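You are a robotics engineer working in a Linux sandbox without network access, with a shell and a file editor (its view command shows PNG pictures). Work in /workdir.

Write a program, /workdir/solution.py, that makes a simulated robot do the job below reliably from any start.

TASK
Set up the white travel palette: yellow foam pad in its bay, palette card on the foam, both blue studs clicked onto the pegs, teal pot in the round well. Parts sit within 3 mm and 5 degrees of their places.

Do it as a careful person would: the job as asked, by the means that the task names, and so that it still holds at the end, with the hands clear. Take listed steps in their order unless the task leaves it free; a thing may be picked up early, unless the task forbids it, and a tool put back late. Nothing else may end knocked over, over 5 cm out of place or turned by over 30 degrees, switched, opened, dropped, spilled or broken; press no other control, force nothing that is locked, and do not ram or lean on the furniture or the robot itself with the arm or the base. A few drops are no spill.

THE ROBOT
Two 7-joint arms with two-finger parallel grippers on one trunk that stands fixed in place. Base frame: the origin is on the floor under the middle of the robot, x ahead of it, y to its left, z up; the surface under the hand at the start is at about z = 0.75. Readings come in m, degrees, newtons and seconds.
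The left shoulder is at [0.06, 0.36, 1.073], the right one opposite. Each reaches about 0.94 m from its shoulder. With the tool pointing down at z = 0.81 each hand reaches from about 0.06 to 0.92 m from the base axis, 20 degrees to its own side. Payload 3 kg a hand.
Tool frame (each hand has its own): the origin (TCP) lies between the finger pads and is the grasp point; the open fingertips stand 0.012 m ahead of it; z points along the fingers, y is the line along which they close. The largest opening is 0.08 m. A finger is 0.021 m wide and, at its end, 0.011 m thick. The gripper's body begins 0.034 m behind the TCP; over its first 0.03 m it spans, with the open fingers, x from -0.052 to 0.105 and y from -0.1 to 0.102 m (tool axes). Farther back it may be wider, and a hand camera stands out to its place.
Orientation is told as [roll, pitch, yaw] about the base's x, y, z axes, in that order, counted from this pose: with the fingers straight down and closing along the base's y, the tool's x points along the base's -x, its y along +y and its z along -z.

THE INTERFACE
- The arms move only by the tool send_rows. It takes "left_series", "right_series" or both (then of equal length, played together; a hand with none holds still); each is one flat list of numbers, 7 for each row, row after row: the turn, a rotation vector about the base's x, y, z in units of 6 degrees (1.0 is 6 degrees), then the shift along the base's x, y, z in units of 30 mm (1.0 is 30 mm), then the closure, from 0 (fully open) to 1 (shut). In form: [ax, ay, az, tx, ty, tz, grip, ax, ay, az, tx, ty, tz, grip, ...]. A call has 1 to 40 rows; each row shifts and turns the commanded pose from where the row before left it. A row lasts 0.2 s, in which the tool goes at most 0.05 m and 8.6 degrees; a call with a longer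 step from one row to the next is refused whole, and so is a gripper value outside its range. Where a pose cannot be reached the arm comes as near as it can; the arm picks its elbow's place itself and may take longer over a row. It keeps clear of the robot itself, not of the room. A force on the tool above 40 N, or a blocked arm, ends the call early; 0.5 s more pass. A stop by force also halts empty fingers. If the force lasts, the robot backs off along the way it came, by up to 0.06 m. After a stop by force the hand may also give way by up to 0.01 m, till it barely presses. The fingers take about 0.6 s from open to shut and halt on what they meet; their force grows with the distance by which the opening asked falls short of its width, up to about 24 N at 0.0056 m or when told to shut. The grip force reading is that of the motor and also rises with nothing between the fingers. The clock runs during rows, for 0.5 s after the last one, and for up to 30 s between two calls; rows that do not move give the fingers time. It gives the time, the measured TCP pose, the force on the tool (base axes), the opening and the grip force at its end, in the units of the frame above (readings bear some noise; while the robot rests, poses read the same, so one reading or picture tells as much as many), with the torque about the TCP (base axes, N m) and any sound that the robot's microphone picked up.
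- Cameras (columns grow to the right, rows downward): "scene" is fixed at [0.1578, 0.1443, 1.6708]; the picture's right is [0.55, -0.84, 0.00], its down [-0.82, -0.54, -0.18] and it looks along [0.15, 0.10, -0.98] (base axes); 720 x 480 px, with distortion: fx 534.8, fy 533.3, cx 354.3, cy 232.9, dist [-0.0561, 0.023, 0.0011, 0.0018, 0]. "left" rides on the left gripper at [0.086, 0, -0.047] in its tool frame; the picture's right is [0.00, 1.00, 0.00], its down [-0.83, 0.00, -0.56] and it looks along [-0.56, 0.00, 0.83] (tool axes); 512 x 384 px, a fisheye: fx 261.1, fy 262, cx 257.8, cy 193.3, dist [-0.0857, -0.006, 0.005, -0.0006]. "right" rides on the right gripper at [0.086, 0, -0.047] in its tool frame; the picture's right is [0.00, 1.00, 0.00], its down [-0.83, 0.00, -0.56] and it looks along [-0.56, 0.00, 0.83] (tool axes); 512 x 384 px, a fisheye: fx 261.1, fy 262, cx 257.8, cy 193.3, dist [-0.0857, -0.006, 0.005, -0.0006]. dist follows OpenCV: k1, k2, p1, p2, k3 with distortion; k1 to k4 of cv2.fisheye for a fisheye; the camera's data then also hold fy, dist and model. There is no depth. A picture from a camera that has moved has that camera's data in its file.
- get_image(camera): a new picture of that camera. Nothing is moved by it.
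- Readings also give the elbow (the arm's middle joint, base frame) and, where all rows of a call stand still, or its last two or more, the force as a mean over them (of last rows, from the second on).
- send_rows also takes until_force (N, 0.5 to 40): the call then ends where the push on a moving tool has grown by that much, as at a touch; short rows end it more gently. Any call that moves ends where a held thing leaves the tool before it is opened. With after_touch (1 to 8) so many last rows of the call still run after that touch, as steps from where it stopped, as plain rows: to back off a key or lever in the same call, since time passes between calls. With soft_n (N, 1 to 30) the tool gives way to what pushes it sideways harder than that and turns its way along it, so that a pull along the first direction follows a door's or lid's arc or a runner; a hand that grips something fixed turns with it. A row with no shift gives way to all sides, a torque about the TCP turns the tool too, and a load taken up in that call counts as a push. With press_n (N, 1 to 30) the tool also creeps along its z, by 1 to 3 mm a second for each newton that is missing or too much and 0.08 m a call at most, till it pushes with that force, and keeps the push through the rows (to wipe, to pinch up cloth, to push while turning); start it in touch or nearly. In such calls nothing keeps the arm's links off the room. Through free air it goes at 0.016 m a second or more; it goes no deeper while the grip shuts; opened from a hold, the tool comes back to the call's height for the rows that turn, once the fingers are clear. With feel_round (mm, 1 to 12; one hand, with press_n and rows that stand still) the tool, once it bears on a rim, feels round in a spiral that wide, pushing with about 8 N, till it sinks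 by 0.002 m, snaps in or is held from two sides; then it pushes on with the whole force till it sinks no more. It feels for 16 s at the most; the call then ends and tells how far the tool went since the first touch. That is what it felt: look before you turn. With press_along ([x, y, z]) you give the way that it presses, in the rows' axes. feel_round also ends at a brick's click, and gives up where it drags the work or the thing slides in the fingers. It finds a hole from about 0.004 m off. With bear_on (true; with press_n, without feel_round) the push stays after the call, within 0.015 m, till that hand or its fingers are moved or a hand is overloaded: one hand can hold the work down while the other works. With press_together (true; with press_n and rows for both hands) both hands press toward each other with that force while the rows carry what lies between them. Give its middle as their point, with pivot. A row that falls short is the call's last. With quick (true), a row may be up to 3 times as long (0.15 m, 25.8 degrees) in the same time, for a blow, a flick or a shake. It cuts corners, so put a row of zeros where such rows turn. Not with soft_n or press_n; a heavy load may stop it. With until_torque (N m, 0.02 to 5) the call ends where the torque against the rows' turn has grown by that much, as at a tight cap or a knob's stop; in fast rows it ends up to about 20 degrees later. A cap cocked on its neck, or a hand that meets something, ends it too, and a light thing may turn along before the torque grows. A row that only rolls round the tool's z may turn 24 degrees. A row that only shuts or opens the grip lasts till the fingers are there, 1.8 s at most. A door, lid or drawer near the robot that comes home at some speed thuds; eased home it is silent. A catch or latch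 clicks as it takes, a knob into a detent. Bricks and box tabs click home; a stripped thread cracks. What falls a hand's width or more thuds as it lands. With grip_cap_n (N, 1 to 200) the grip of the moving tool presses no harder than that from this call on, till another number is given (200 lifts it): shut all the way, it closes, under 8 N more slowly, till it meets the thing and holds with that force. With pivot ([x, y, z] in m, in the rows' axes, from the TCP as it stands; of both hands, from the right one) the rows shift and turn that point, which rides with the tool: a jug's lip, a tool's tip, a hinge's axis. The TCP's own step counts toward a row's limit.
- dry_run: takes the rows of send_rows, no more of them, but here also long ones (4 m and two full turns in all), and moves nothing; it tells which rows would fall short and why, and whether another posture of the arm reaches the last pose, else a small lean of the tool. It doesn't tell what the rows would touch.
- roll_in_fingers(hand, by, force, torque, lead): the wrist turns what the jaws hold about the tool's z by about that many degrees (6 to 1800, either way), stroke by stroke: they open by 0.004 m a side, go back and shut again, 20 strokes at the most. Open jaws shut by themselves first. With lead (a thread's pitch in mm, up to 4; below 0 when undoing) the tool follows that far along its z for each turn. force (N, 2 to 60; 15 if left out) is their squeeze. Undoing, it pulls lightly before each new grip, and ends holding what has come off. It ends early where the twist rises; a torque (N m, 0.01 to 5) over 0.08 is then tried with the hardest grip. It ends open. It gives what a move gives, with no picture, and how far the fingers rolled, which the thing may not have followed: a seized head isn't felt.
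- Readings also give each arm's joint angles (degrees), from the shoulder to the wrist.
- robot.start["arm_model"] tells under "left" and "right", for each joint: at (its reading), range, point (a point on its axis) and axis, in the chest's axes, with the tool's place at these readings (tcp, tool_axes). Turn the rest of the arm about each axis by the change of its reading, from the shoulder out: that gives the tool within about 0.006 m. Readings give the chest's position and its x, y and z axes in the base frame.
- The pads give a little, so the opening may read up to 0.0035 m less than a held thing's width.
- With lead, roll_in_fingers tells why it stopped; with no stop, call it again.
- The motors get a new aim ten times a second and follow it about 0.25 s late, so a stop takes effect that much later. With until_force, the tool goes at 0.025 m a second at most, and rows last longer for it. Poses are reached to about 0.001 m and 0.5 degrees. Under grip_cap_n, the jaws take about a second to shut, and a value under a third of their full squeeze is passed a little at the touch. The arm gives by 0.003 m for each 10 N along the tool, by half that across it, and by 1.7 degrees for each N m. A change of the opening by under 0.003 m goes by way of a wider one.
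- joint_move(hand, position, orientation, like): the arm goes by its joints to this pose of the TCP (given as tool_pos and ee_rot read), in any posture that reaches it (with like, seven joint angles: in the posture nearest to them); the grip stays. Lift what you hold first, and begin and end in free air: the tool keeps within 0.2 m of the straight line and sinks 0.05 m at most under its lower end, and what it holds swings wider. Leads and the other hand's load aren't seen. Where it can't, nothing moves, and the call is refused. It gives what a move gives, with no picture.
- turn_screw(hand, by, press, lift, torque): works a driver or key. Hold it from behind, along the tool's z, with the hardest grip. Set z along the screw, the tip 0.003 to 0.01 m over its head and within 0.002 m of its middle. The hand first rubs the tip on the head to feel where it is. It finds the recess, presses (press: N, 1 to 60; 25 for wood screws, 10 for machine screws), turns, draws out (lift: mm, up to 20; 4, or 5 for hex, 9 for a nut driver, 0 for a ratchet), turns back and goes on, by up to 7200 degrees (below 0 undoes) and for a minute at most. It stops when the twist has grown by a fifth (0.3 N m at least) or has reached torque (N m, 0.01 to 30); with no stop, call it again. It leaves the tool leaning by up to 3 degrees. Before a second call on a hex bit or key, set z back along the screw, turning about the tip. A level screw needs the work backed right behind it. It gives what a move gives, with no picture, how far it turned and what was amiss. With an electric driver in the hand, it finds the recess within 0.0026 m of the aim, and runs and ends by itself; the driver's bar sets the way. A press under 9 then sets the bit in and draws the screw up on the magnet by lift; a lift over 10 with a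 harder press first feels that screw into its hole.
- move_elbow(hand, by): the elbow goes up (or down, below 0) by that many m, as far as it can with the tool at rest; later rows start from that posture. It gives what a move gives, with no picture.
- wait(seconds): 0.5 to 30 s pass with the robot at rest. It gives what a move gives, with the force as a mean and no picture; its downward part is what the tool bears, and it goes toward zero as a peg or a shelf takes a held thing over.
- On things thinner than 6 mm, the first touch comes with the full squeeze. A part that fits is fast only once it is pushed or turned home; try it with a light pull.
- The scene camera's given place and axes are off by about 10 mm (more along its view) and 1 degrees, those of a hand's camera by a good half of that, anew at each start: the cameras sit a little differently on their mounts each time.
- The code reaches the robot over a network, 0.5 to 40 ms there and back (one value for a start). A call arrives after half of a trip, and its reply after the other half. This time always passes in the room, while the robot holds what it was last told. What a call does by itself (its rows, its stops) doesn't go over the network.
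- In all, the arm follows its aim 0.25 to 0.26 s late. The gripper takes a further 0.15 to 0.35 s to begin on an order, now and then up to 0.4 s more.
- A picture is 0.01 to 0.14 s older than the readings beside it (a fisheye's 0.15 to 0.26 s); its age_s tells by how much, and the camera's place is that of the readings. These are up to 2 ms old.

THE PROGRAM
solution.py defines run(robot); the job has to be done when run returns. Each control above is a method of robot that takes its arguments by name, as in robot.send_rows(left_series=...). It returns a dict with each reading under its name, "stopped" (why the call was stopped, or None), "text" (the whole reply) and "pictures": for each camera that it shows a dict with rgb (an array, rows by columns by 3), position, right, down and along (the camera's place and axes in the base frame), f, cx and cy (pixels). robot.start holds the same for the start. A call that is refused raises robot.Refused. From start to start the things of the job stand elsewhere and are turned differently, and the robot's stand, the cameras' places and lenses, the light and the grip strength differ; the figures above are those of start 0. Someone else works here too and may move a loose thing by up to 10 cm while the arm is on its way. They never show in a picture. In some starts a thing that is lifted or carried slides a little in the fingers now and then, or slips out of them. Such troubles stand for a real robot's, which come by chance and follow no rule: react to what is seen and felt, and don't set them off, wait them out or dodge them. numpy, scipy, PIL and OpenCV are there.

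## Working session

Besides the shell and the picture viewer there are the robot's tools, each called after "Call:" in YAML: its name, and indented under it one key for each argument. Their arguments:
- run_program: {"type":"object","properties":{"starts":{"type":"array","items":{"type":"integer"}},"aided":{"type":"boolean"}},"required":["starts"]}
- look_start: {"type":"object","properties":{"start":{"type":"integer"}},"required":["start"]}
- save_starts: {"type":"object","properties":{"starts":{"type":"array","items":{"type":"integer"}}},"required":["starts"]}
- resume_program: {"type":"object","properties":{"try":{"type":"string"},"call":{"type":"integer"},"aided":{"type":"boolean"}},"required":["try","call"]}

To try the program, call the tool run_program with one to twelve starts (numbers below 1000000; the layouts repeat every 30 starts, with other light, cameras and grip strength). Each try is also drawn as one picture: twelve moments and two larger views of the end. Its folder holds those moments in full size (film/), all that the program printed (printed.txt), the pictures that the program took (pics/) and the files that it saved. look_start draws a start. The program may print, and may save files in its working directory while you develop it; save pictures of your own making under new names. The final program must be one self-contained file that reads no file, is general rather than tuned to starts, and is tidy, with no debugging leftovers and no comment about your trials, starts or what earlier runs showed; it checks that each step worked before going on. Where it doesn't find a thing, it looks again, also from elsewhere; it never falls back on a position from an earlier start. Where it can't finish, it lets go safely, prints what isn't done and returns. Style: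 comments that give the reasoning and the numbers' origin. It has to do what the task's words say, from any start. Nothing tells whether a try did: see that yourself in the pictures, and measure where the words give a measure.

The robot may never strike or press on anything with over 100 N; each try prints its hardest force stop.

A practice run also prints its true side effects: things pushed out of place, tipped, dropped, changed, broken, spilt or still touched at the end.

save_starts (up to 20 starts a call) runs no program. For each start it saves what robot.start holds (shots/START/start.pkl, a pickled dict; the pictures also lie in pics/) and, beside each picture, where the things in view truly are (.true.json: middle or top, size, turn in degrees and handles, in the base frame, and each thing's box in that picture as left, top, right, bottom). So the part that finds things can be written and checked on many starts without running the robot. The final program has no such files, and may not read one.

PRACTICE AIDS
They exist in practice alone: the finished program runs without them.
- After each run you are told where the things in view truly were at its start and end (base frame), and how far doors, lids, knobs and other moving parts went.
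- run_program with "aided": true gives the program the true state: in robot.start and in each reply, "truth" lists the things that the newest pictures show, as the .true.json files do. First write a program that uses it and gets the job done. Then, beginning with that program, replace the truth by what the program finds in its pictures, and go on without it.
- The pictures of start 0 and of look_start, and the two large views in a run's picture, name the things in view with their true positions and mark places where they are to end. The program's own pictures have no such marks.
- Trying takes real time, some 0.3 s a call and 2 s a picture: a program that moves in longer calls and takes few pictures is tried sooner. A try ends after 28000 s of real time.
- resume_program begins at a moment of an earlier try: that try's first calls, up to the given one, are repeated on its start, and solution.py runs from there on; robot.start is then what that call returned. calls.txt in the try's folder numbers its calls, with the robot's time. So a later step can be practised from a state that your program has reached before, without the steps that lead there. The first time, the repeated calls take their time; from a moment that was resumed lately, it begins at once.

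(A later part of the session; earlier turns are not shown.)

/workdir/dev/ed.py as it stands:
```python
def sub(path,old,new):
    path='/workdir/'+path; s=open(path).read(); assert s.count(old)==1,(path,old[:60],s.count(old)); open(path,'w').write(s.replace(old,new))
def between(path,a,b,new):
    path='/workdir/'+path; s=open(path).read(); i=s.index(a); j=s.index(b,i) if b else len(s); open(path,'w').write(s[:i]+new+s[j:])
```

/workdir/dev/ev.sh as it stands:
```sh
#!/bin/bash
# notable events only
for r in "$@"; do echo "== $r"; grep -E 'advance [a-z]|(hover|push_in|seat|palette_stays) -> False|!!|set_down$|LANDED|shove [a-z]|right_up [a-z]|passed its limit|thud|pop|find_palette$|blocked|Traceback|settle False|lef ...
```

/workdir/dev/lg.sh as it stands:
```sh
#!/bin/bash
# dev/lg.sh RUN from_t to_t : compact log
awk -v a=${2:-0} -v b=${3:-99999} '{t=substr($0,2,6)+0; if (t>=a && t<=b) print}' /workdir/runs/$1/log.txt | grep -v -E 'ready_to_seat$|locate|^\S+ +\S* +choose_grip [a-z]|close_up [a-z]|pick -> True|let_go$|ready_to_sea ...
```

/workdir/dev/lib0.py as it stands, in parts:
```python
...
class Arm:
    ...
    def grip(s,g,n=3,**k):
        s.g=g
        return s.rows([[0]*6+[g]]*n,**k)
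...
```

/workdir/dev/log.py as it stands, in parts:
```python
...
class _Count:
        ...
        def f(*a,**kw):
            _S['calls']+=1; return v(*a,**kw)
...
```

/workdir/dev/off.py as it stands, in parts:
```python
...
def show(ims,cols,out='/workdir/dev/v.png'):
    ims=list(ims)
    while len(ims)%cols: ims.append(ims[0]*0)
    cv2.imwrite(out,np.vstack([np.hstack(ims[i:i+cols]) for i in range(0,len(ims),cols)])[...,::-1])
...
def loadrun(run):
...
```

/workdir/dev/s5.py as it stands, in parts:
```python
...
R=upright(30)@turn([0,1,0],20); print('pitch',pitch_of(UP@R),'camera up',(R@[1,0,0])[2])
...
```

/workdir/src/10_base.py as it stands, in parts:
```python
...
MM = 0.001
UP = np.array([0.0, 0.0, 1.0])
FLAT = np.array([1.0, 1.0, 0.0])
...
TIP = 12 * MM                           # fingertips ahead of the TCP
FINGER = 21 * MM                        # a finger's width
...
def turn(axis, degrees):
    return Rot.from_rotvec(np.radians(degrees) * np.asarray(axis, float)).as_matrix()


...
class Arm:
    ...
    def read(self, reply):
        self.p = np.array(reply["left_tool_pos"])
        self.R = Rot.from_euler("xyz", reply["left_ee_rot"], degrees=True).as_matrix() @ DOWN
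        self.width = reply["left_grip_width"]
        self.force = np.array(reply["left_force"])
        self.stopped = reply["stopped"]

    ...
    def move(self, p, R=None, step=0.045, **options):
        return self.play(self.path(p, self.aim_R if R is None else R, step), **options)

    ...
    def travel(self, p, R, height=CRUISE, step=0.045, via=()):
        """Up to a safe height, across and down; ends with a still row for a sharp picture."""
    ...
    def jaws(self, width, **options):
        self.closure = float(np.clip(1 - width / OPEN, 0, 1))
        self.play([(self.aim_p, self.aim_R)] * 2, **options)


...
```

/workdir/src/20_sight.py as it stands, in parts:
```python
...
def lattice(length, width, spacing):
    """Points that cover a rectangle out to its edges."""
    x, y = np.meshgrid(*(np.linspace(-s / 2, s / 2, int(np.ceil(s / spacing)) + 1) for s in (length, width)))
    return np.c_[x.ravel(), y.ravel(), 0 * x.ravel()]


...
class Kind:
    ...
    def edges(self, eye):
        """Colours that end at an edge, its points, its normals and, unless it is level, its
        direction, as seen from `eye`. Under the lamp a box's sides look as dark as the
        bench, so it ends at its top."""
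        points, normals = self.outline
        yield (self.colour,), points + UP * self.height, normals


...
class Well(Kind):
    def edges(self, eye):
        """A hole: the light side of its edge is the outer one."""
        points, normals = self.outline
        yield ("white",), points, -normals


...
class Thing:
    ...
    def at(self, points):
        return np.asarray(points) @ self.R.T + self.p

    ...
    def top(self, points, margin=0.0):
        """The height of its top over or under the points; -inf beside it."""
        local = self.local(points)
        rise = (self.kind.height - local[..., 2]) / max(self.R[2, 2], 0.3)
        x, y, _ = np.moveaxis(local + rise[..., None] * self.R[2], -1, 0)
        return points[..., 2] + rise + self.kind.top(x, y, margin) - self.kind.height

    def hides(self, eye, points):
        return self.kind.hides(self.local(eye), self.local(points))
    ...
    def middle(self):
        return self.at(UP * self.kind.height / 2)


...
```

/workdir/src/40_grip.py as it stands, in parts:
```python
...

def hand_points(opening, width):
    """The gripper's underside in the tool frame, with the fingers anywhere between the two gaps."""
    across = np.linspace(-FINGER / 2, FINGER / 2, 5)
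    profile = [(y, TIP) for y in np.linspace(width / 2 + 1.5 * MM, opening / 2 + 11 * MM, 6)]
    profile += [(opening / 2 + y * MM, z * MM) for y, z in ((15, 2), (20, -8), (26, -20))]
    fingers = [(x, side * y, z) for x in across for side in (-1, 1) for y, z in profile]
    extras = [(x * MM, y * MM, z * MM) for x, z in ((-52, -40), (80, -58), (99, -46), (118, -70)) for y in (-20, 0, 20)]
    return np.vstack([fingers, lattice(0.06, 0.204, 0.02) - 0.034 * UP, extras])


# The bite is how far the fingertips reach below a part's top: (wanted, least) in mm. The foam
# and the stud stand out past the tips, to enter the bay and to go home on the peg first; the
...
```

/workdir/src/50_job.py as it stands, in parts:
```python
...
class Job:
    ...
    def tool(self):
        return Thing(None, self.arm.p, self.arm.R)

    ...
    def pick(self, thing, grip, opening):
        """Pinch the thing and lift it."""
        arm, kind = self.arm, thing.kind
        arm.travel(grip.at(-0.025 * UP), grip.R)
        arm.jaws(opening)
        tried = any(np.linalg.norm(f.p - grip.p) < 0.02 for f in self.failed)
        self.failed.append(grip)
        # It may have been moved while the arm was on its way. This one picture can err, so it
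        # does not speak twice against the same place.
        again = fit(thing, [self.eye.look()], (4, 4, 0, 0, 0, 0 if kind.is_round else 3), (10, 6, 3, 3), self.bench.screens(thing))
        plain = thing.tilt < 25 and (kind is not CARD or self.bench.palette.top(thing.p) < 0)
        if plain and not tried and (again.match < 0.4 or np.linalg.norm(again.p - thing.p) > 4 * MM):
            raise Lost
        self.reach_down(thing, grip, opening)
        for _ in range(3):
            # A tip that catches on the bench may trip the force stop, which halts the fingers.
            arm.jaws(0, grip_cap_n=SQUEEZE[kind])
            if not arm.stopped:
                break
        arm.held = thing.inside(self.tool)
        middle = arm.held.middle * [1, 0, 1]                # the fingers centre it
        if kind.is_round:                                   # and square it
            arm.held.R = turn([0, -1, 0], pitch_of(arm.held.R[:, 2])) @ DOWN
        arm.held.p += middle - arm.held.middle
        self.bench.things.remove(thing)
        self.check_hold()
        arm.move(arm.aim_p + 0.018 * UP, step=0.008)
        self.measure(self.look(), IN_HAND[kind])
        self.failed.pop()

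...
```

```bash
cd /workdir && cat dev/ed.py && cat > /tmp/p1.py <<'E'
exec(open('/workdir/dev/ed.py').read())
sub('src/20_sight.py','''        """The height of its top over or under the points; -inf beside it."""
        local = self.local(points)
''','''        """The height of its top over or under the points; -inf beside it."""
        if self.kind.is_round and self.tilt > 25:           # tumbled: the drum that encloses it
            reach = np.hypot(self.kind.width, self.kind.height) / 2
            rise = (self.kind.height * abs(self.R[2, 2]) + self.kind.width * np.hypot(*self.R[2, :2])) / 2
            return np.where(np.linalg.norm((points - self.middle) * FLAT, axis=-1) < reach + margin, self.middle[2] + rise, -np.inf)
        local = self.local(points)
''')
between('src/40_grip.py','def hand_points','# The bite','''def body_points():
    """The gripper's body in the tool frame: its face, the wall behind, the box on that wall,
    and the camera's lowest edges. They lie close enough for a peg not to slip between them."""
    wall, box = turn([0, 1, 0], 90), lattice(0.024, 0.04, 8 * MM)
    camera = [(x * MM, y * MM, z * MM) for x, z in ((80, -58), (99, -46), (118, -70)) for y in range(-20, 21, 8)]
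    return np.vstack([lattice(0.06, 0.204, 8.5 * MM) - 0.034 * UP, lattice(0.016, 0.204, 8.5 * MM) @ wall - [0.03, 0, 0.05],
                      box - [0.04, 0, 0.04], box @ wall - [0.052, 0, 0.052], camera])


BODY = body_points()


def finger_points(opening, width):
    """The fingers' undersides in the tool frame, anywhere between the two gaps."""
    across = np.linspace(-FINGER / 2, FINGER / 2, 5)
    profile = [(y, TIP) for y in np.linspace(width / 2 + 1.5 * MM, opening / 2 + 11 * MM, 6)]
    profile += [(opening / 2 + y * MM, z * MM) for y, z in ((15, 2), (20, -8), (26, -20))]
    return np.array([(x, side * y, z) for x in across for side in (-1, 1) for y, z in profile])


def hand_points(opening, width):
    return np.vstack([finger_points(opening, width), BODY])


''')
sub('src/50_job.py','''        arm.travel(grip.at(-0.025 * UP), grip.R)
        arm.jaws(opening)
        tried = any(np.linalg.norm(f.p - grip.p) < 0.02 for f in self.failed)
        self.failed.append(grip)
''','''        tried = any(np.linalg.norm(f.p - grip.p) < 0.02 for f in self.failed)
        self.failed.append(grip)
        arm.jaws(opening)
        if not arm.travel(grip.at(-0.025 * UP), grip.R):
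            raise Lost
''')
E
python3 /tmp/p1.py && sed -n 1,32p src/40_grip.py && cat dev/s5.py | head -50
```

```text
def sub(path,old,new):
    path='/workdir/'+path; s=open(path).read(); assert s.count(old)==1,(path,old[:60],s.count(old)); open(path,'w').write(s.replace(old,new))
def between(path,a,b,new):
    path='/workdir/'+path; s=open(path).read(); i=s.index(a); j=s.index(b,i) if b else len(s); open(path,'w').write(s[:i]+new+s[j:])


# ---------------------------------------------------------------- choosing a grip

def body_points():
    """The gripper's body in the tool frame: its face, the wall behind, the box on that wall,
    and the camera's lowest edges. They lie close enough for a peg not to slip between them."""
    wall, box = turn([0, 1, 0], 90), lattice(0.024, 0.04, 8 * MM)
    camera = [(x * MM, y * MM, z * MM) for x, z in ((80, -58), (99, -46), (118, -70)) for y in range(-20, 21, 8)]
    return np.vstack([lattice(0.06, 0.204, 8.5 * MM) - 0.034 * UP, lattice(0.016, 0.204, 8.5 * MM) @ wall - [0.03, 0, 0.05],
                      box - [0.04, 0, 0.04], box @ wall - [0.052, 0, 0.052], camera])


BODY = body_points()


def finger_points(opening, width):
    """The fingers' undersides in the tool frame, anywhere between the two gaps."""
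    across = np.linspace(-FINGER / 2, FINGER / 2, 5)
    profile = [(y, TIP) for y in np.linspace(width / 2 + 1.5 * MM, opening / 2 + 11 * MM, 6)]
    profile += [(opening / 2 + y * MM, z * MM) for y, z in ((15, 2), (20, -8), (26, -20))]
    return np.array([(x, side * y, z) for x in across for side in (-1, 1) for y, z in profile])


def hand_points(opening, width):
    return np.vstack([finger_points(opening, width), BODY])


# The bite is how far the fingertips reach below a part's top: (wanted, least) in mm. The foam
# and the stud stand out past the tips, to enter the bay and to go home on the peg first; the
# pot is held above the 8.5 mm that sink into the well.
BITE = {FOAM: (4.5, 2.5), CARD: (2.0, 0.45), STUD: (11.5, 6), POT: (16, 9)}
__name__='x'
exec(open('/workdir/dev/s1.py').read())
# check the pitch conventions and time the grip choice
R=upright(30)@turn([0,1,0],20); print('pitch',pitch_of(UP@R),'camera up',(R@[1,0,0])[2])
for run,i,seated,wide,close in (('017_start20',172,2,166,163),('017_start39',196,2,190,187),('017_start44',187,4,181,178),('017_start68',210,4,204,201),('016_start60',11,0,5,2),('016_start65',39,1,5,2)):
    V=loadrun(run); b=mk(V,close,list(SEATS)[:seated]); b.survey(V[wide:wide+6],V[close:close+3]); print(run,rep(b,V[wide:wide+6]))
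    kind={0:FOAM,1:CARD,2:STUD,4:POT}[seated]
    if seated==1: i=20
    b.views=lambda *a:V[i:i+3]; b.in_turn=lambda w:w
    c=b.close_up(min(b.parts(kind),key=lambda t:np.linalg.norm(t.p-V[i+1].tool.p))); t0=time.time(); g=choose_grip(b,c,[])
    print('   ',c.kind.name,c.middle*1000,'tilt',round(c.tilt),'m',round(c.match,2),'| grip',c.local(g[0].p)*1000,'pitch',round(pitch_of(UP@g[0].R)),'aslant',round(pitch_of(c.R[:,2]@g[0].R)),g[1],round(time.time()-t0,1),'s')
```

```bash
cd /workdir && cat > /tmp/p1.py <<'E'
exec(open('/workdir/dev/ed.py').read())
between('src/40_grip.py','def finger_points','# The bite','''def hand_points(opening, width):
    """The gripper's underside in the tool frame, with the fingers anywhere between the two gaps."""
    across = np.linspace(-FINGER / 2, FINGER / 2, 5)
    profile = [(y, TIP) for y in np.linspace(width / 2 + 1.5 * MM, opening / 2 + 11 * MM, 6)]
    profile += [(opening / 2 + y * MM, z * MM) for y, z in ((15, 2), (20, -8), (26, -20))]
    return np.vstack([[(x, side * y, z) for x in across for side in (-1, 1) for y, z in profile], BODY])


''')
sub('src/50_job.py','''        if not arm.travel(grip.at(-0.025 * UP), grip.R):
            raise Lost
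''','''        # Close to the shoulder the high way falls short, though the place itself is in reach.
        above = grip.at(-0.025 * UP), grip.R
        if not (arm.travel(*above) or arm.move(*above, until_force=4)):
            raise Lost
''')
E
python3 /tmp/p1.py && timeout 500 python3 dev/s5.py 2>&1 | cut -c1-200; dev/build.sh dev/log.py
```

```text
pitch 19.999999999999996 camera up 0.34202014332566866
017_start20 stud m0.94 e0.5 | stud m0.67 e2.4 t4/180 | pot m0.82 e2.7 t11/0 | pad  m0.87 e0.7 | lid m0.60 e1.3
    stud [590.78 368.29 757.99] tilt 178 m 0.95 | grip [ 0.64 -3.27 -4.83] pitch 44 aslant -134 0.036000000000000004 3.0 s
017_start39 stud m0.92 e0.8 | stud m0.64 e2.6 t51/0 | pot m0.73 e1.8 t8/0 | pad  m0.89 e0.7 | lid m0.63 e0.6
    stud [583.08 307.64 771.5 ] tilt 0 m 0.93 | grip [ 0.   0.  14.5] pitch 0 aslant 0 0.036000000000000004 0.6 s
017_start44 pot m0.47 e7.0 t26/57 | pad  m0.93 e0.6 | lid m0.64 e1.2
    pot [625.11 105.24 774.77] tilt 53 m 0.63 | grip [ 2.18  0.56 21.4 ] pitch 44 aslant -9 0.044 0.2 s
017_start68 pot m0.67 e7.0 t23/44 | pad  m0.89 e0.8 | lid m0.67 e1.7
    pot [624.99  89.33 778.18] tilt 40 m 0.45 | grip [-0.01  0.05 21.46] pitch 40 aslant 0 0.044 0.2 s
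016_start60 foam m0.83 e0.7 t16/18 | card m1.00 e0.4 | stud m0.93 e0.5 | stud m0.86 e0.9 | pot m0.78 e1.7 t9/6 | pad  m0.75 e0.7 | lid m0.65 e1.5
    foam pad [294.78 428.59 761.21] tilt 18 m 1.0 | grip [44.   -0.65 12.18] pitch 0 aslant 0 0.061 15.0 s
016_start65 card m1.00 e0.6 t7/7 | stud m0.93 e1.3 | stud m0.88 e1.2 | pot m0.78 e2.4 t12/0 | pad  m0.92 e0.4 | lid m0.61 e1.3
    card [786.59 367.95 756.92] tilt 8 m 1.0 | grip [-4.   -0.   10.58] pitch 0 aslant -3 0.06 1.9 s
```

Call:
run_program:
  starts: [115,119,92,116,103,91,90,97,93,106]
  aided: true

```text
start 115: the program ran to its end; ended at 584 s after 354 calls; force stops 0; side effects: none; picture: runs/019_start115/film.png
truly, at the start (base frame, m): travel palette middle [0.578, 0.23, 0.761], turned -88.0 degrees; yellow foam pad middle [0.764, 0.463, 0.766], turned -130.0 degrees; palette card middle [0.694, 0.282, 0.759], turned 173.0 degrees; teal water pot middle [0.738, 0.159, 0.765], turned -27.0 degrees; blue press stud middle [0.554, 0.435, 0.757], turned 102.0 degrees; round battlement middle [0.44, 0.628, 0.749], turned 0.0 degrees; blue capped turret middle [0.364, 0.69, 0.761], turned 0.0 degrees; short castle wall middle [0.442, 0.728, 0.761], turned 94.0 degrees; pad rest middle [0.652, 0.407, 0.757], turned -91.0 degrees; gate pier middle [0.368, 0.76, 0.767], turned 7.0 degrees; model barrel middle [0.828, -0.012, 0.77], turned -90.0 degrees
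truly, at the end (base frame, m): travel palette middle [0.577, 0.231, 0.761], turned -88.0 degrees; yellow foam pad middle [0.576, 0.254, 0.761], turned 92.0 degrees; palette card middle [0.576, 0.254, 0.764], turned 92.0 degrees; teal water pot middle [0.579, 0.153, 0.771], turned -26.0 degrees; blue press stud middle [0.574, 0.317, 0.772], turned 96.0 degrees; blue press stud middle [0.578, 0.189, 0.772], turned -130.0 degrees; pad rest middle [0.652, 0.407, 0.757], turned -91.0 degrees; model altar middle [0.865, 0.09, 0.766], turned -118.0 degrees; top desk drawer unit drawer middle [0.698, 0.31, 0.537], slid to 0.0 (shut 0.0, open 0.315); model barrel middle [0.828, -0.012, 0.77], turned -90.0 degrees; palette lid middle [0.901, 0.376, 0.756], turned -90.0 degrees; work mat middle [0.895, 0.01, 0.751], turned -90.0 degrees; round battlement middle [0.44, 0.628, 0.749], turned 0.0 degrees; model tower middle [0.955, 0.105, 0.788], turned -90.0 degrees; model wall middle [0.925, 0.012, 0.77], turned -66.0 degrees; model crate middle [0.85, -0.085, 0.767], turned -78.0 degrees
truly, parts that move: top desk drawer unit drawer slides from 0 (shut) to 315 (open) mm: 0 at the start, 0 to 0 on the way, 0 at the end; second desk drawer unit drawer slides from 0 (shut) to 315 (open) mm: 0 at the start, 0 to 0 on the way, 0 at the end; third desk drawer unit drawer slides from 0 (shut) to 315 (open) mm: 0 at the start, 0 to 0 on the way, 0 at the end
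pictures 93 robot s 583.8 real s 805

start 119: the program ran to its end; ended at 81 s after 57 calls; force stops 1, the hardest at 40 N; side effects: none; picture: runs/019_start119/film.png
truly, at the start (base frame, m): travel palette middle [0.349, 0.303, 0.761], turned 77.0 degrees; yellow foam pad middle [0.397, 0.637, 0.762], turned 167.0 degrees; palette card middle [0.535, 0.43, 0.759], turned 16.0 degrees; teal water pot middle [0.455, 0.296, 0.765], turned -4.0 degrees; blue press stud middle [0.381, 0.442, 0.757], turned -97.0 degrees; model barrel middle [0.578, 0.138, 0.77], turned -90.0 degrees; model crate middle [0.6, 0.065, 0.767], turned -78.0 degrees; work mat middle [0.645, 0.16, 0.751], turned -90.0 degrees; model wall middle [0.675, 0.162, 0.77], turned -66.0 degrees; model altar middle [0.615, 0.24, 0.766], turned -118.0 degrees; bottle cap middle [0.595, -0.115, 0.808], turned -82.0 degrees; model pillar middle [0.71, 0.075, 0.779], turned -65.0 degrees; pad rest middle [0.4, 0.542, 0.757], turned -90.0 degrees; light flesh paint bottle middle [0.595, -0.115, 0.784], turned -82.0 degrees; model tower middle [0.705, 0.255, 0.788], turned -90.0 degrees; palette lid middle [0.657, 0.518, 0.756], turned -87.0 degrees
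truly, at the end (base frame, m): travel palette middle [0.349, 0.303, 0.761], turned 77.0 degrees; yellow foam pad middle [0.397, 0.637, 0.762], turned 167.0 degrees; palette card middle [0.535, 0.43, 0.759], turned 16.0 degrees; teal water pot middle [0.455, 0.296, 0.765], turned -4.0 degrees; blue press stud middle [0.381, 0.442, 0.757], turned -97.0 degrees; model pillar middle [0.71, 0.075, 0.779], turned -65.0 degrees; wet palette middle [0.759, -0.174, 0.757], turned -90.0 degrees; model wall middle [0.675, 0.162, 0.77], turned -66.0 degrees; bottle cap middle [0.595, -0.115, 0.808], turned -82.0 degrees; model crate middle [0.6, 0.065, 0.767], turned -78.0 degrees; light flesh paint bottle middle [0.595, -0.115, 0.784], turned -82.0 degrees; work mat middle [0.645, 0.16, 0.751], turned -90.0 degrees; model barrel middle [0.578, 0.138, 0.77], turned -90.0 degrees; model tower middle [0.705, 0.255, 0.788], turned -90.0 degrees; model altar middle [0.615, 0.24, 0.766], turned -118.0 degrees
Not done: foam pad in its bay, card on the foam, stud on the outer peg, stud on the inner peg, pot in the well (the camera cannot be calibrated on the palette).
pictures 27 robot s 81.0 real s 139

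start 92: the program ran to its end; ended at 251 s after 107 calls; force stops 0; side effects: none; picture: runs/019_start92/film.png
truly, at the start (base frame, m): travel palette middle [0.598, 0.113, 0.761], turned -108.0 degrees; yellow foam pad middle [0.686, 0.392, 0.767], turned -45.0 degrees; palette card middle [0.74, 0.293, 0.75], turned 88.0 degrees; teal water pot middle [0.652, -0.04, 0.765], turned -63.0 degrees; blue press stud middle [0.637, 0.425, 0.757], turned 3.0 degrees; blue press stud middle [0.706, 0.015, 0.757], turned -67.0 degrees; round battlement middle [0.44, 0.578, 0.749], turned 0.0 degrees; blue capped turret middle [0.364, 0.64, 0.761], turned 0.0 degrees; short castle wall middle [0.442, 0.678, 0.761], turned 94.0 degrees; gate pier middle [0.368, 0.71, 0.767], turned 7.0 degrees; pad rest middle [0.65, 0.342, 0.757], turned -90.0 degrees; castle base middle [0.19, 0.645, 0.752], turned 0.0 degrees
truly, at the end (base frame, m): travel palette middle [0.598, 0.113, 0.761], turned -108.0 degrees; yellow foam pad middle [0.605, 0.134, 0.761], turned -108.0 degrees; palette card middle [0.756, 0.292, 0.75], turned 88.0 degrees; teal water pot middle [0.652, -0.04, 0.765], turned -63.0 degrees; blue press stud middle [0.637, 0.425, 0.757], turned 3.0 degrees; blue press stud middle [0.706, 0.015, 0.757], turned -67.0 degrees; palette lid middle [0.9, 0.315, 0.756], turned -89.0 degrees; pad rest middle [0.65, 0.342, 0.757], turned -90.0 degrees; model altar middle [0.865, 0.04, 0.766], turned -118.0 degrees; model tower middle [0.955, 0.055, 0.788], turned -90.0 degrees; top desk drawer unit drawer middle [0.698, 0.26, 0.537], slid to 0.0 (shut 0.0, open 0.315); work mat middle [0.895, -0.04, 0.751], turned -90.0 degrees; model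 barrel middle [0.828, -0.062, 0.77], turned -90.0 degrees; model wall middle [0.925, -0.038, 0.77], turned -66.0 degrees; second desk drawer unit drawer middle [0.698, 0.26, 0.441], slid to 0.0 (shut 0.0, open 0.315); round battlement middle [0.44, 0.578, 0.749], turned 0.0 degrees
truly, parts that move: top desk drawer unit drawer slides from 0 (shut) to 315 (open) mm: 0 at the start, 0 to 0 on the way, 0 at the end; second desk drawer unit drawer slides from 0 (shut) to 315 (open) mm: 0 at the start, 0 to 0 on the way, 0 at the end; third desk drawer unit drawer slides from 0 (shut) to 315 (open) mm: 0 at the start, 0 to 0 on the way, 0 at the end
Not done: card on the foam, stud on the outer peg, stud on the inner peg, pot in the well (there is no way to grip the card).
pictures 36 robot s 250.6 real s 405

start 116: the program ran to its end; ended at 768 s after 397 calls; force stops 0; side effects: none; picture: runs/019_start116/film.png
truly, at the start (base frame, m): travel palette middle [0.634, 0.202, 0.761], turned -92.0 degrees; yellow foam pad middle [0.637, 0.434, 0.766], turned -125.0 degrees; palette card middle [0.847, 0.22, 0.758], turned -7.0 degrees; teal water pot middle [0.705, 0.013, 0.765], turned 3.0 degrees; blue press stud middle [0.748, 0.26, 0.757], turned 15.0 degrees; blue press stud middle [0.821, 0.357, 0.757], turned -158.0 degrees; pad rest middle [0.7, 0.392, 0.757], turned -90.0 degrees; round battlement middle [0.49, 0.628, 0.749], turned 0.0 degrees
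truly, at the end (base frame, m): travel palette middle [0.633, 0.206, 0.761], turned -92.0 degrees; yellow foam pad middle [0.634, 0.228, 0.761], turned 88.0 degrees; palette card middle [0.633, 0.228, 0.764], turned -92.0 degrees; teal water pot middle [0.63, 0.128, 0.771], turned 10.0 degrees; blue press stud middle [0.636, 0.292, 0.772], turned 20.0 degrees; blue press stud middle [0.631, 0.164, 0.772], turned 178.0 degrees; pad rest middle [0.702, 0.391, 0.757], turned -90.0 degrees; model altar middle [0.915, 0.09, 0.766], turned -118.0 degrees; model barrel middle [0.878, -0.012, 0.77], turned -90.0 degrees; top desk drawer unit drawer middle [0.748, 0.31, 0.537], slid to 0.0 (shut 0.0, open 0.315); work mat middle [0.945, 0.01, 0.751], turned -90.0 degrees; model tower middle [1.005, 0.105, 0.788], turned -90.0 degrees; palette lid middle [1.0, 0.363, 0.756], turned -96.0 degrees
truly, parts that move: top desk drawer unit drawer slides from 0 (shut) to 315 (open) mm: 0 at the start, 0 to 0 on the way, 0 at the end; second desk drawer unit drawer slides from 0 (shut) to 315 (open) mm: 0 at the start, 0 to 0 on the way, 0 at the end; third desk drawer unit drawer slides from 0 (shut) to 315 (open) mm: 0 at the start, 0 to 0 on the way, 0 at the end
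pictures 104 robot s 768.0 real s 1074

start 103: the program ran to its end; ended at 565 s after 301 calls; force stops 0; side effects: none; picture: runs/019_start103/film.png
truly, at the start (base frame, m): travel palette middle [0.656, 0.145, 0.761], turned -90.0 degrees; yellow foam pad middle [0.776, 0.279, 0.761], turned -107.0 degrees; palette card middle [0.841, 0.141, 0.759], turned 2.0 degrees; teal water pot middle [0.601, 0.31, 0.765], turned -155.0 degrees; blue press stud middle [0.572, 0.062, 0.757], turned 124.0 degrees; blue press stud middle [0.731, -0.025, 0.757], turned 63.0 degrees; model barrel middle [0.878, -0.062, 0.77], turned -90.0 degrees; model crate middle [0.9, -0.135, 0.767], turned -78.0 degrees; pad rest middle [0.7, 0.342, 0.757], turned -90.0 degrees; bottle cap middle [0.895, -0.315, 0.808], turned -82.0 degrees; model altar middle [0.915, 0.04, 0.766], turned -118.0 degrees; round battlement middle [0.49, 0.578, 0.749], turned 0.0 degrees; light flesh paint bottle middle [0.895, -0.315, 0.784], turned -82.0 degrees; work mat middle [0.945, -0.04, 0.751], turned -90.0 degrees
truly, at the end (base frame, m): travel palette middle [0.655, 0.145, 0.761], turned -90.0 degrees; yellow foam pad middle [0.655, 0.167, 0.761], turned -90.0 degrees; palette card middle [0.655, 0.167, 0.764], turned -90.0 degrees; teal water pot middle [0.655, 0.067, 0.771], turned -164.0 degrees; blue press stud middle [0.655, 0.231, 0.772], turned 138.0 degrees; blue press stud middle [0.655, 0.103, 0.772], turned 63.0 degrees; pad rest middle [0.7, 0.342, 0.757], turned -90.0 degrees; model altar middle [0.915, 0.04, 0.766], turned -118.0 degrees; model barrel middle [0.878, -0.062, 0.77], turned -90.0 degrees; top desk drawer unit drawer middle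 [0.748, 0.26, 0.537], slid to 0.0 (shut 0.0, open 0.315); palette lid middle [0.953, 0.307, 0.756], turned -88.0 degrees; work mat middle [0.945, -0.04, 0.751], turned -90.0 degrees; model tower middle [1.005, 0.055, 0.788], turned -90.0 degrees; model wall middle [0.975, -0.038, 0.77], turned -66.0 degrees; second desk drawer unit drawer middle [0.748, 0.26, 0.441], slid to 0.0 (shut 0.0, open 0.315)
truly, parts that move: top desk drawer unit drawer slides from 0 (shut) to 315 (open) mm: 0 at the start, 0 to 0 on the way, 0 at the end; second desk drawer unit drawer slides from 0 (shut) to 315 (open) mm: 0 at the start, 0 to 0 on the way, 0 at the end
pictures 87 robot s 565.2 real s 766

start 91: the program ran to its end; ended at 530 s after 301 calls; force stops 0; side effects: none; picture: runs/019_start91/film.png
truly, at the start (base frame, m): travel palette middle [0.691, 0.206, 0.761], turned 76.0 degrees; yellow foam pad middle [0.816, 0.411, 0.761], turned -19.0 degrees; palette card middle [0.889, 0.341, 0.761], turned 101.0 degrees; teal water pot middle [0.811, 0.231, 0.765], turned -5.0 degrees; blue press stud middle [0.663, 0.04, 0.757], turned 144.0 degrees; blue press stud middle [0.621, 0.36, 0.757], turned 145.0 degrees; model barrel middle [0.878, 0.038, 0.77], turned -90.0 degrees; model crate middle [0.9, -0.035, 0.767], turned -78.0 degrees
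truly, at the end (base frame, m): travel palette middle [0.69, 0.206, 0.761], turned 77.0 degrees; yellow foam pad middle [0.685, 0.184, 0.761], turned -104.0 degrees; palette card middle [0.685, 0.185, 0.764], turned 77.0 degrees; teal water pot middle [0.708, 0.283, 0.771], turned -12.0 degrees; blue press stud middle [0.7, 0.247, 0.772], turned 160.0 degrees; blue press stud middle [0.67, 0.122, 0.772], turned 141.0 degrees; pad rest middle [0.7, 0.442, 0.757], turned -90.0 degrees; model altar middle [0.915, 0.14, 0.766], turned -118.0 degrees; model barrel middle [0.878, 0.038, 0.77], turned -90.0 degrees; work mat middle [0.945, 0.06, 0.751], turned -90.0 degrees; model crate middle [0.9, -0.035, 0.767], turned -78.0 degrees; model tower middle [1.005, 0.155, 0.788], turned -90.0 degrees; model wall middle [0.975, 0.062, 0.77], turned -66.0 degrees; top desk drawer unit drawer middle [0.748, 0.36, 0.537], slid to 0.0 (shut 0.0, open 0.315); palette lid middle [0.996, 0.409, 0.756], turned -89.0 degrees; model pillar middle [1.01, -0.025, 0.779], turned -65.0 degrees
truly, parts that move: top desk drawer unit drawer slides from 0 (shut) to 315 (open) mm: 0 at the start, 0 to 0 on the way, 0 at the end; second desk drawer unit drawer slides from 0 (shut) to 315 (open) mm: 0 at the start, 0 to 0 on the way, 0 at the end
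pictures 87 robot s 530.3 real s 738

start 90: the program ran to its end; ended at 639 s after 406 calls; force stops 0; side effects: none; picture: runs/019_start90/film.png
truly, at the start (base frame, m): travel palette middle [0.34, 0.152, 0.761], turned 95.0 degrees; yellow foam pad middle [0.295, 0.429, 0.761], turned -175.0 degrees; palette card middle [0.428, 0.476, 0.75], turned 0.0 degrees; teal water pot middle [0.47, 0.171, 0.766], turned -63.0 degrees; blue press stud middle [0.444, 0.341, 0.757], turned 100.0 degrees; blue press stud middle [0.425, 0.083, 0.757], turned 59.0 degrees; model tower middle [0.637, 0.114, 0.788], turned -92.0 degrees; model wall middle [0.604, 0.022, 0.77], turned -68.0 degrees; model altar middle [0.547, 0.102, 0.766], turned -120.0 degrees; model barrel middle [0.506, 0.001, 0.77], turned -92.0 degrees; work mat middle [0.574, 0.021, 0.751], turned -92.0 degrees; model pillar middle [0.636, -0.067, 0.779], turned -67.0 degrees; model crate middle [0.526, -0.073, 0.767], turned -80.0 degrees; pad rest middle [0.35, 0.37, 0.757], turned -89.0 degrees; bottle cap middle [0.545, -0.265, 0.808], turned -82.0 degrees; round battlement middle [0.14, 0.628, 0.749], turned 0.0 degrees
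truly, at the end (base frame, m): travel palette middle [0.341, 0.152, 0.761], turned 94.0 degrees; yellow foam pad middle [0.342, 0.13, 0.761], turned -86.0 degrees; palette card middle [0.342, 0.129, 0.764], turned -87.0 degrees; teal water pot middle [0.336, 0.23, 0.771], turned -68.0 degrees; blue press stud middle [0.346, 0.066, 0.772], turned 59.0 degrees; blue press stud middle [0.338, 0.194, 0.772], turned 55.0 degrees; pad rest middle [0.35, 0.37, 0.757], turned -89.0 degrees; model altar middle [0.547, 0.102, 0.766], turned -120.0 degrees; model barrel middle [0.506, 0.001, 0.77], turned -92.0 degrees; palette lid middle [0.6, 0.365, 0.756], turned -89.0 degrees; work mat middle [0.574, 0.021, 0.751], turned -92.0 degrees; model tower middle [0.637, 0.114, 0.788], turned -92.0 degrees; model wall middle [0.604, 0.022, 0.77], turned -68.0 degrees; bottle cap middle [0.545, -0.265, 0.808], turned -82.0 degrees; model crate middle [0.526, -0.073, 0.767], turned -80.0 degrees; light flesh paint bottle middle [0.545, -0.265, 0.784], turned -82.0 degrees
Not done: stud on the outer peg, stud on the inner peg, pot in the well (the next part is not to be found).
pictures 117 robot s 638.8 real s 934

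start 97: the program ran to its end; ended at 480 s after 268 calls; force stops 0; side effects: none; picture: runs/019_start97/film.png
truly, at the start (base frame, m): travel palette middle [0.697, 0.094, 0.761], turned -98.0 degrees; yellow foam pad middle [0.767, 0.313, 0.767], turned -176.0 degrees; palette card middle [0.799, 0.393, 0.758], turned -69.0 degrees; teal water pot middle [0.785, 0.119, 0.765], turned 112.0 degrees; blue press stud middle [0.691, 0.24, 0.757], turned 98.0 degrees; blue press stud middle [0.831, 0.013, 0.757], turned -137.0 degrees; pad rest middle [0.715, 0.347, 0.757], turned -89.0 degrees; round battlement middle [0.54, 0.578, 0.749], turned 0.0 degrees; blue capped turret middle [0.464, 0.64, 0.761], turned 0.0 degrees; short castle wall middle [0.542, 0.678, 0.761], turned 94.0 degrees
truly, at the end (base frame, m): travel palette middle [0.696, 0.096, 0.761], turned -98.0 degrees; yellow foam pad middle [0.699, 0.118, 0.761], turned 82.0 degrees; palette card middle [0.698, 0.118, 0.764], turned -99.0 degrees; teal water pot middle [0.684, 0.017, 0.771], turned 103.0 degrees; blue press stud middle [0.708, 0.181, 0.772], turned 96.0 degrees; blue press stud middle [0.689, 0.054, 0.772], turned -174.0 degrees; pad rest middle [0.715, 0.347, 0.757], turned -89.0 degrees; model altar middle [0.965, 0.04, 0.766], turned -118.0 degrees; model barrel middle [0.928, -0.062, 0.77], turned -90.0 degrees; work mat middle [0.995, -0.04, 0.751], turned -90.0 degrees; model crate middle [0.95, -0.135, 0.767], turned -78.0 degrees; top desk drawer unit drawer middle [0.798, 0.26, 0.537], slid to 0.0 (shut 0.0, open 0.315); model wall middle [1.025, -0.038, 0.77], turned -66.0 degrees; model tower middle [1.055, 0.055, 0.788], turned -90.0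 degrees; palette lid middle [1.0, 0.315, 0.756], turned -89.0 degrees
truly, parts that move: top desk drawer unit drawer slides from 0 (shut) to 315 (open) mm: 0 at the start, 0 to 0 on the way, 0 at the end; second desk drawer unit drawer slides from 0 (shut) to 315 (open) mm: 0 at the start, 0 to 0 on the way, 0 at the end; third desk drawer unit drawer slides from 0 (shut) to 315 (open) mm: 0 at the start, 0 to 0 on the way, 0 at the end
pictures 76 robot s 479.9 real s 658

start 93: the program ran to its end; ended at 377 s after 228 calls; force stops 0; side effects: none; picture: runs/019_start93/film.png
truly, at the start (base frame, m): travel palette middle [0.65, 0.108, 0.761], turned -85.0 degrees; yellow foam pad middle [0.872, 0.176, 0.764], turned -79.0 degrees; palette card middle [0.846, 0.202, 0.758], turned -151.0 degrees; teal water pot middle [0.786, 0.031, 0.765], turned 33.0 degrees; blue press stud middle [0.807, 0.304, 0.757], turned 50.0 degrees; blue press stud middle [0.743, 0.187, 0.757], turned 2.0 degrees; round battlement middle [0.49, 0.578, 0.749], turned 0.0 degrees; pad rest middle [0.7, 0.342, 0.757], turned -90.0 degrees; blue capped turret middle [0.414, 0.64, 0.761], turned 0.0 degrees; model barrel middle [0.878, -0.062, 0.77], turned -90.0 degrees; short castle wall middle [0.492, 0.678, 0.761], turned 94.0 degrees; model crate middle [0.9, -0.135, 0.767], turned -78.0 degrees; gate pier middle [0.418, 0.71, 0.767], turned 7.0 degrees; model altar middle [0.915, 0.04, 0.766], turned -118.0 degrees; bottle cap middle [0.895, -0.315, 0.808], turned -82.0 degrees; work mat middle [0.945, -0.04, 0.751], turned -90.0 degrees
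truly, at the end (base frame, m): travel palette middle [0.623, 0.036, 0.761], turned -81.0 degrees; yellow foam pad middle [0.62, 0.058, 0.761], turned -81.0 degrees; palette card middle [0.62, 0.059, 0.764], turned 99.0 degrees; teal water pot middle [0.635, -0.041, 0.771], turned 5.0 degrees; blue press stud middle [0.63, -0.005, 0.772], turned 37.0 degrees; blue press stud middle [0.61, 0.121, 0.772], turned -4.0 degrees; model barrel middle [0.878, -0.062, 0.77], turned -90.0 degrees; pad rest middle [0.7, 0.342, 0.757], turned -90.0 degrees; model altar middle [0.915, 0.04, 0.766], turned -118.0 degrees; model crate middle [0.9, -0.135, 0.767], turned -78.0 degrees; work mat middle [0.945, -0.04, 0.751], turned -90.0 degrees; model wall middle [0.975, -0.038, 0.77], turned -66.0 degrees; model tower middle [1.005, 0.055, 0.788], turned -90.0 degrees; top desk drawer unit drawer middle [0.748, 0.26, 0.537], slid to 0.0 (shut 0.0, open 0.315)
truly, parts that move: top desk drawer unit drawer slides from 0 (shut) to 315 (open) mm: 0 at the start, 0 to 0 on the way, 0 at the end; second desk drawer unit drawer slides from 0 (shut) to 315 (open) mm: 0 at the start, 0 to 0 on the way, 0 at the end
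pictures 67 robot s 377.5 real s 529

start 106: the program ran to its end; ended at 816 s after 430 calls; force stops 0; side effects: none; picture: runs/019_start106/film.png
truly, at the start (base frame, m): travel palette middle [0.642, 0.147, 0.761], turned -90.0 degrees; yellow foam pad middle [0.718, 0.336, 0.767], turned -14.0 degrees; palette card middle [0.833, 0.365, 0.758], turned -93.0 degrees; teal water pot middle [0.776, 0.23, 0.765], turned -139.0 degrees; blue press stud middle [0.623, 0.38, 0.757], turned -136.0 degrees; blue press stud middle [0.732, 0.059, 0.757], turned -120.0 degrees; round battlement middle [0.49, 0.578, 0.749], turned 0.0 degrees; blue capped turret middle [0.414, 0.64, 0.761], turned 0.0 degrees; model barrel middle [0.878, -0.062, 0.77], turned -90.0 degrees
truly, at the end (base frame, m): travel palette middle [0.641, 0.148, 0.761], turned -90.0 degrees; yellow foam pad middle [0.642, 0.17, 0.761], turned -90.0 degrees; palette card middle [0.641, 0.17, 0.764], turned -90.0 degrees; teal water pot middle [0.642, 0.068, 0.771], turned -143.0 degrees; blue press stud middle [0.641, 0.234, 0.772], turned -151.0 degrees; blue press stud middle [0.642, 0.106, 0.772], turned -128.0 degrees; pad rest middle [0.723, 0.367, 0.757], turned -92.0 degrees; model altar middle [0.915, 0.04, 0.766], turned -118.0 degrees; model barrel middle [0.878, -0.062, 0.77], turned -90.0 degrees; top desk drawer unit drawer middle [0.748, 0.26, 0.537], slid to 0.0 (shut 0.0, open 0.315); palette lid middle [0.951, 0.306, 0.756], turned -83.0 degrees; work mat middle [0.945, -0.04, 0.751], turned -90.0 degrees; model tower middle [1.005, 0.055, 0.788], turned -90.0 degrees; model crate middle [0.9, -0.135, 0.767], turned -78.0 degrees; model wall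 middle [0.975, -0.038, 0.77], turned -66.0 degrees
truly, parts that move: top desk drawer unit drawer slides from 0 (shut) to 315 (open) mm: 0 at the start, 0 to 0 on the way, 0 at the end; second desk drawer unit drawer slides from 0 (shut) to 315 (open) mm: 0 at the start, 0 to 0 on the way, 0 at the end; third desk drawer unit drawer slides from 0 (shut) to 315 (open) mm: 0 at the start, 0 to 0 on the way, 0 at the end
pictures 137 robot s 816.0 real s 1070
```

```bash
cd /workdir; cp -r src dev/src_019; W=1500 dev/ev.sh 019_start{115,119,92,116,103,91,90,97,93,106}; dev/lg.sh 019_start119 | cut -c1-150
```

```text
== 019_start115
find_palette 75:foam SLIP !carry 137:foam SLIP !carry 211:foam 296:card 345:outer 400:inner !advance 428:inner push_in- push_in- 492:pot push_in- push_in- push_in- push_in- push_in- push_in- 

== 019_start119
find_palette * stopped in row 7 (left hand): the arm was blocked (hand on * stopped in row 3 (left hand): the arm was blocked; the com * stopped in row 4 (left hand): the arm was blocked (hand on * stopped in row 5 (left hand): the arm was blocked (hand on find_palette * stopped in row 7 (left hand): the arm was blocked (hand on * stopped in row 3 (left hand): the arm was blocked (hand on * stopped in row 4 (left hand): the arm was blocked (hand on * stopped in row 4 (left hand): the arm was blocked (hand on find_palette * stopped in row 7 (left hand): the force on the tool passed * stopped in row 3 (left hand): the arm was blocked (hand on * stopped in row 3 (left hand): the arm was blocked (hand on * stopped in row 4 (left hand): the arm was blocked (hand on !! Stuck in calibrate the camera cannot be calibrated on the * stopped in row 4 (left hand): the arm was blocked (hand on 

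== 019_start92
find_palette 57:foam 125:card !pick 197:card !! Stuck in advance there is no way to grip the card 

== 019_start116
find_palette 63:foam !pick 151:foam SLIP !pick 245:foam ready_to_seat- set_down 314:foam 380:card 433:outer 488:inner 543:pot push_in- push_in- push_in- push_in- push_in- push_in- settle False [631 124.3 792.9] [-0.3 1.7 1 ] [0.15 0.24 -0 ] push_in- seat- set_down !advance 712:pot 

== 019_start103
find_palette 58:foam ready_to_seat- set_down 101:foam 168:card !pick 239:card !pick 319:card 397:outer 457:inner 508:pot 

== 019_start91
find_palette 56:foam 122:card ready_to_seat- set_down 170:card !pick 237:card 307:outer !pick 358:outer 417:inner push_in- push_in- 484:pot 

== 019_start90
find_palette 60:foam ready_to_seat- set_down 117:foam 189:card SLIP !carry 260:card ready_to_seat- set_down SLIP !carry 338:card 406:outer push_in- 466:inner 516:pot settle False [336 232.3 792.2] [3.7 0.5 0.5] [-0.58 -0.32 0. push_in- settle False [336.1 232.7 790.2] [4.3 -0.4 -1.5] [-0.58 -0.3 push_in- * stopped in row 2 (left hand): the arm was blocked (arm nea settle False [335 232.3 790.3] [2.3 1.8 -1.4] [-0.58 -0.32 0 push_in- * stopped in row 1 (left hand): the arm was blocked (arm nea * stopped in row 2 (left hand): the arm was blocked (arm nea settle False [334.8 232.4 788.3] [1.2 0.1 -3.4] [-0.61 -0.22 push_in- * stopped in row 4 (left hand): the arm was blocked (arm nea settle False [335 231.8 786.8] [4.1 0.5 -4.9] [-0.58 -0.32 0 push_in- settle False [335.2 231.8 785.7] [3.9 -2.7 -6 ] [-0.61 -0.22 push_in- settle False [336.1 231.7 785.9] [2.9 2.5 -5.8] [-0.61 -0.22 590:outer !advance !! Stuck in search the next part is not to be found 

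== 019_start97
find_palette 62:foam 130:card !pick 202:card 282:outer 339:inner ready_to_seat- set_down 378:inner 429:pot 

== 019_start93
find_palette find_palette 89:foam 159:card 219:outer 272:inner 327:pot 

== 019_start106
find_palette 57:foam 128:card !pick 201:card !pick 292:card ready_to_seat- set_down SLIP !carry 374:card ready_to_seat- set_down SLIP !carry 442:card SLIP !carry 531:card 590:outer 648:inner push_in- push_in- 715:pot !pick 760:pot 

[0.0] calibrate
[0.0] find_palette
[6.8] pictures 0 .. 0
[6.8] find_palette -> palette[758.1 -63.5 750. ] y0.3 m0.81 ERR[409.1 -366.5 -3.8] 13.3
[21.5] pictures 1 .. 4
[21.5] fit palette[758.4 -62.1 750. ] y-0.1 m0.64 ERR[409.4 -365.1 -3.8] 12.9
[23.5] * stopped in row 7 (left hand): the arm was blocked (hand on something o [814.6 -26.4 915.7] [-0.7 0.9 0.4] w 79.8
[24.5] * stopped in row 3 (left hand): the arm was blocked; the commanded pose [816.1 -14.3 912.9] [-0.8 0.5 -0.3] w 79.8
[25.8] * stopped in row 4 (left hand): the arm was blocked (hand on something o [812.7 -7.7 909. ] [-0.4 -0.6 0. ] w 79.8
[27.3] * stopped in row 5 (left hand): the arm was blocked (hand on something o [803.7 -3.7 910.5] [-1.6 0.7 -0.7] w 79.8
[27.3] pictures 5 .. 8
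[27.3] fit palette[757.8 -62.1 750. ] y0.2 m0.76 ERR[408.8 -365.1 -3.8] 13.2
[27.3] find_palette
[32.4] pictures 9 .. 9
[32.4] find_palette -> palette[757.8 -63.5 750. ] y0.2 m0.83 ERR[408.8 -366.5 -3.8] 13.2
[47.5] pictures 10 .. 13
[47.5] fit palette[758.1 -62.3 750. ] y0.4 m0.59 ERR[409.1 -365.3 -3.8] 13.4
[49.6] * stopped in row 7 (left hand): the arm was blocked (hand on something o [822.3 -27.4 918.1] [-0.3 0.3 -0.3] w 79.8
[50.6] * stopped in row 3 (left hand): the arm was blocked (hand on something o [823.2 -15.7 915. ] [0.6 0.7 0.6] w 79.8
[51.8] * stopped in row 4 (left hand): the arm was blocked (hand on something o [819.9 -10.8 911.9] [0.6 0.6 -0.7] w 79.8
[53.1] * stopped in row 4 (left hand): the arm was blocked (hand on something o [811.7 -7.9 908.5] [0.2 -0.5 -0.4] w 79.8
[53.1] pictures 14 .. 17
[53.1] fit palette[757.7 -62.4 750. ] y0.4 m0.66 ERR[408.7 -365.4 -3.8] 13.4
[53.1] find_palette
[58.7] pictures 18 .. 18
[58.7] find_palette -> palette[758.2 -62.2 750. ] y0.5 m0.83 ERR[409.2 -365.2 -3.8] 13.5
[73.5] pictures 19 .. 22
[73.5] fit palette[757.7 -62.3 750. ] y0.7 m0.68 ERR[408.7 -365.3 -3.8] 13.7
[75.5] * stopped in row 7 (left hand): the force on the tool passed its limit a [815.5 -25.6 916. ] [0. -0.6 -0.2] w 79.8
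[76.5] * stopped in row 3 (left hand): the arm was blocked (hand on something o [816.7 -13.2 913.2] [0.5 0.8 0.3] w 79.8
[77.6] * stopped in row 3 (left hand): the arm was blocked (hand on something o [813.6 -9.9 911.1] [-0.5 -0.7 -0.8] w 79.8
[78.8] * stopped in row 4 (left hand): the arm was blocked (hand on something o [808.2 -9.3 909.4] [0.4 -0.2 0.8] w 79.8
[78.8] pictures 23 .. 26
[78.8] fit palette[757.7 -62.3 750. ] y0.5 m0.77 ERR[408.7 -365.3 -3.8] 13.5
[78.8] !! Stuck in calibrate the camera cannot be calibrated on the palette
[80.3] * stopped in row 4 (left hand): the arm was blocked (hand on something o [796.7 -4.9 909.6] [0.7 0.2 -0.3] w 79.8
```

```bash
cd /workdir && cat > dev/u1.py <<'E'
exec(open('/workdir/dev/off.py').read())
V=loadrun('019_start119')
show([V[i].rgb.astype(np.uint8) for i in (0,2,5,8)],2)
for i in (0,2,5,8): print((V[i].tool.p*1000).round())
names={}
for v in V:
    for a in v.truth: names[a['name']]=(a['centre'],a.get('size'),a.get('foot_top_z'))
for k,a in names.items():
    if a[2] and a[2][1]>.80: print(k,a)
E
python3 dev/u1.py; grep -m2 'blocked' runs/019_start119/log.txt | cut -c1-250
```

```text
[ 509.  214. 1007.]
[736. -76. 848.]
[815. -26. 916.]
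[804.  -4. 910.]
model tower ([0.705, 0.255, 0.788], [0.05, 0.05, 0.07], [0.753, 0.822])
model pillar ([0.71, 0.075, 0.779], [0.032, 0.032, 0.052], [0.753, 0.804])
bottle cap ([0.595, -0.115, 0.808], [0.02, 0.02, 0.028], [0.794, 0.822])
light flesh paint bottle ([0.595, -0.115, 0.784], [0.021, 0.021, 0.068], [0.75, 0.818])
[  23.5]     * stopped in row 7 (left hand): the arm was blocked (hand on something o  [814.6 -26.4 915.7] [-0.7  0.9  0.4] w 79.8
[  24.5]     * stopped in row 3 (left hand): the arm was blocked; the commanded pose   [816.1 -14.3 912.9] [-0.8  0.5 -0.3] w 79.8
```

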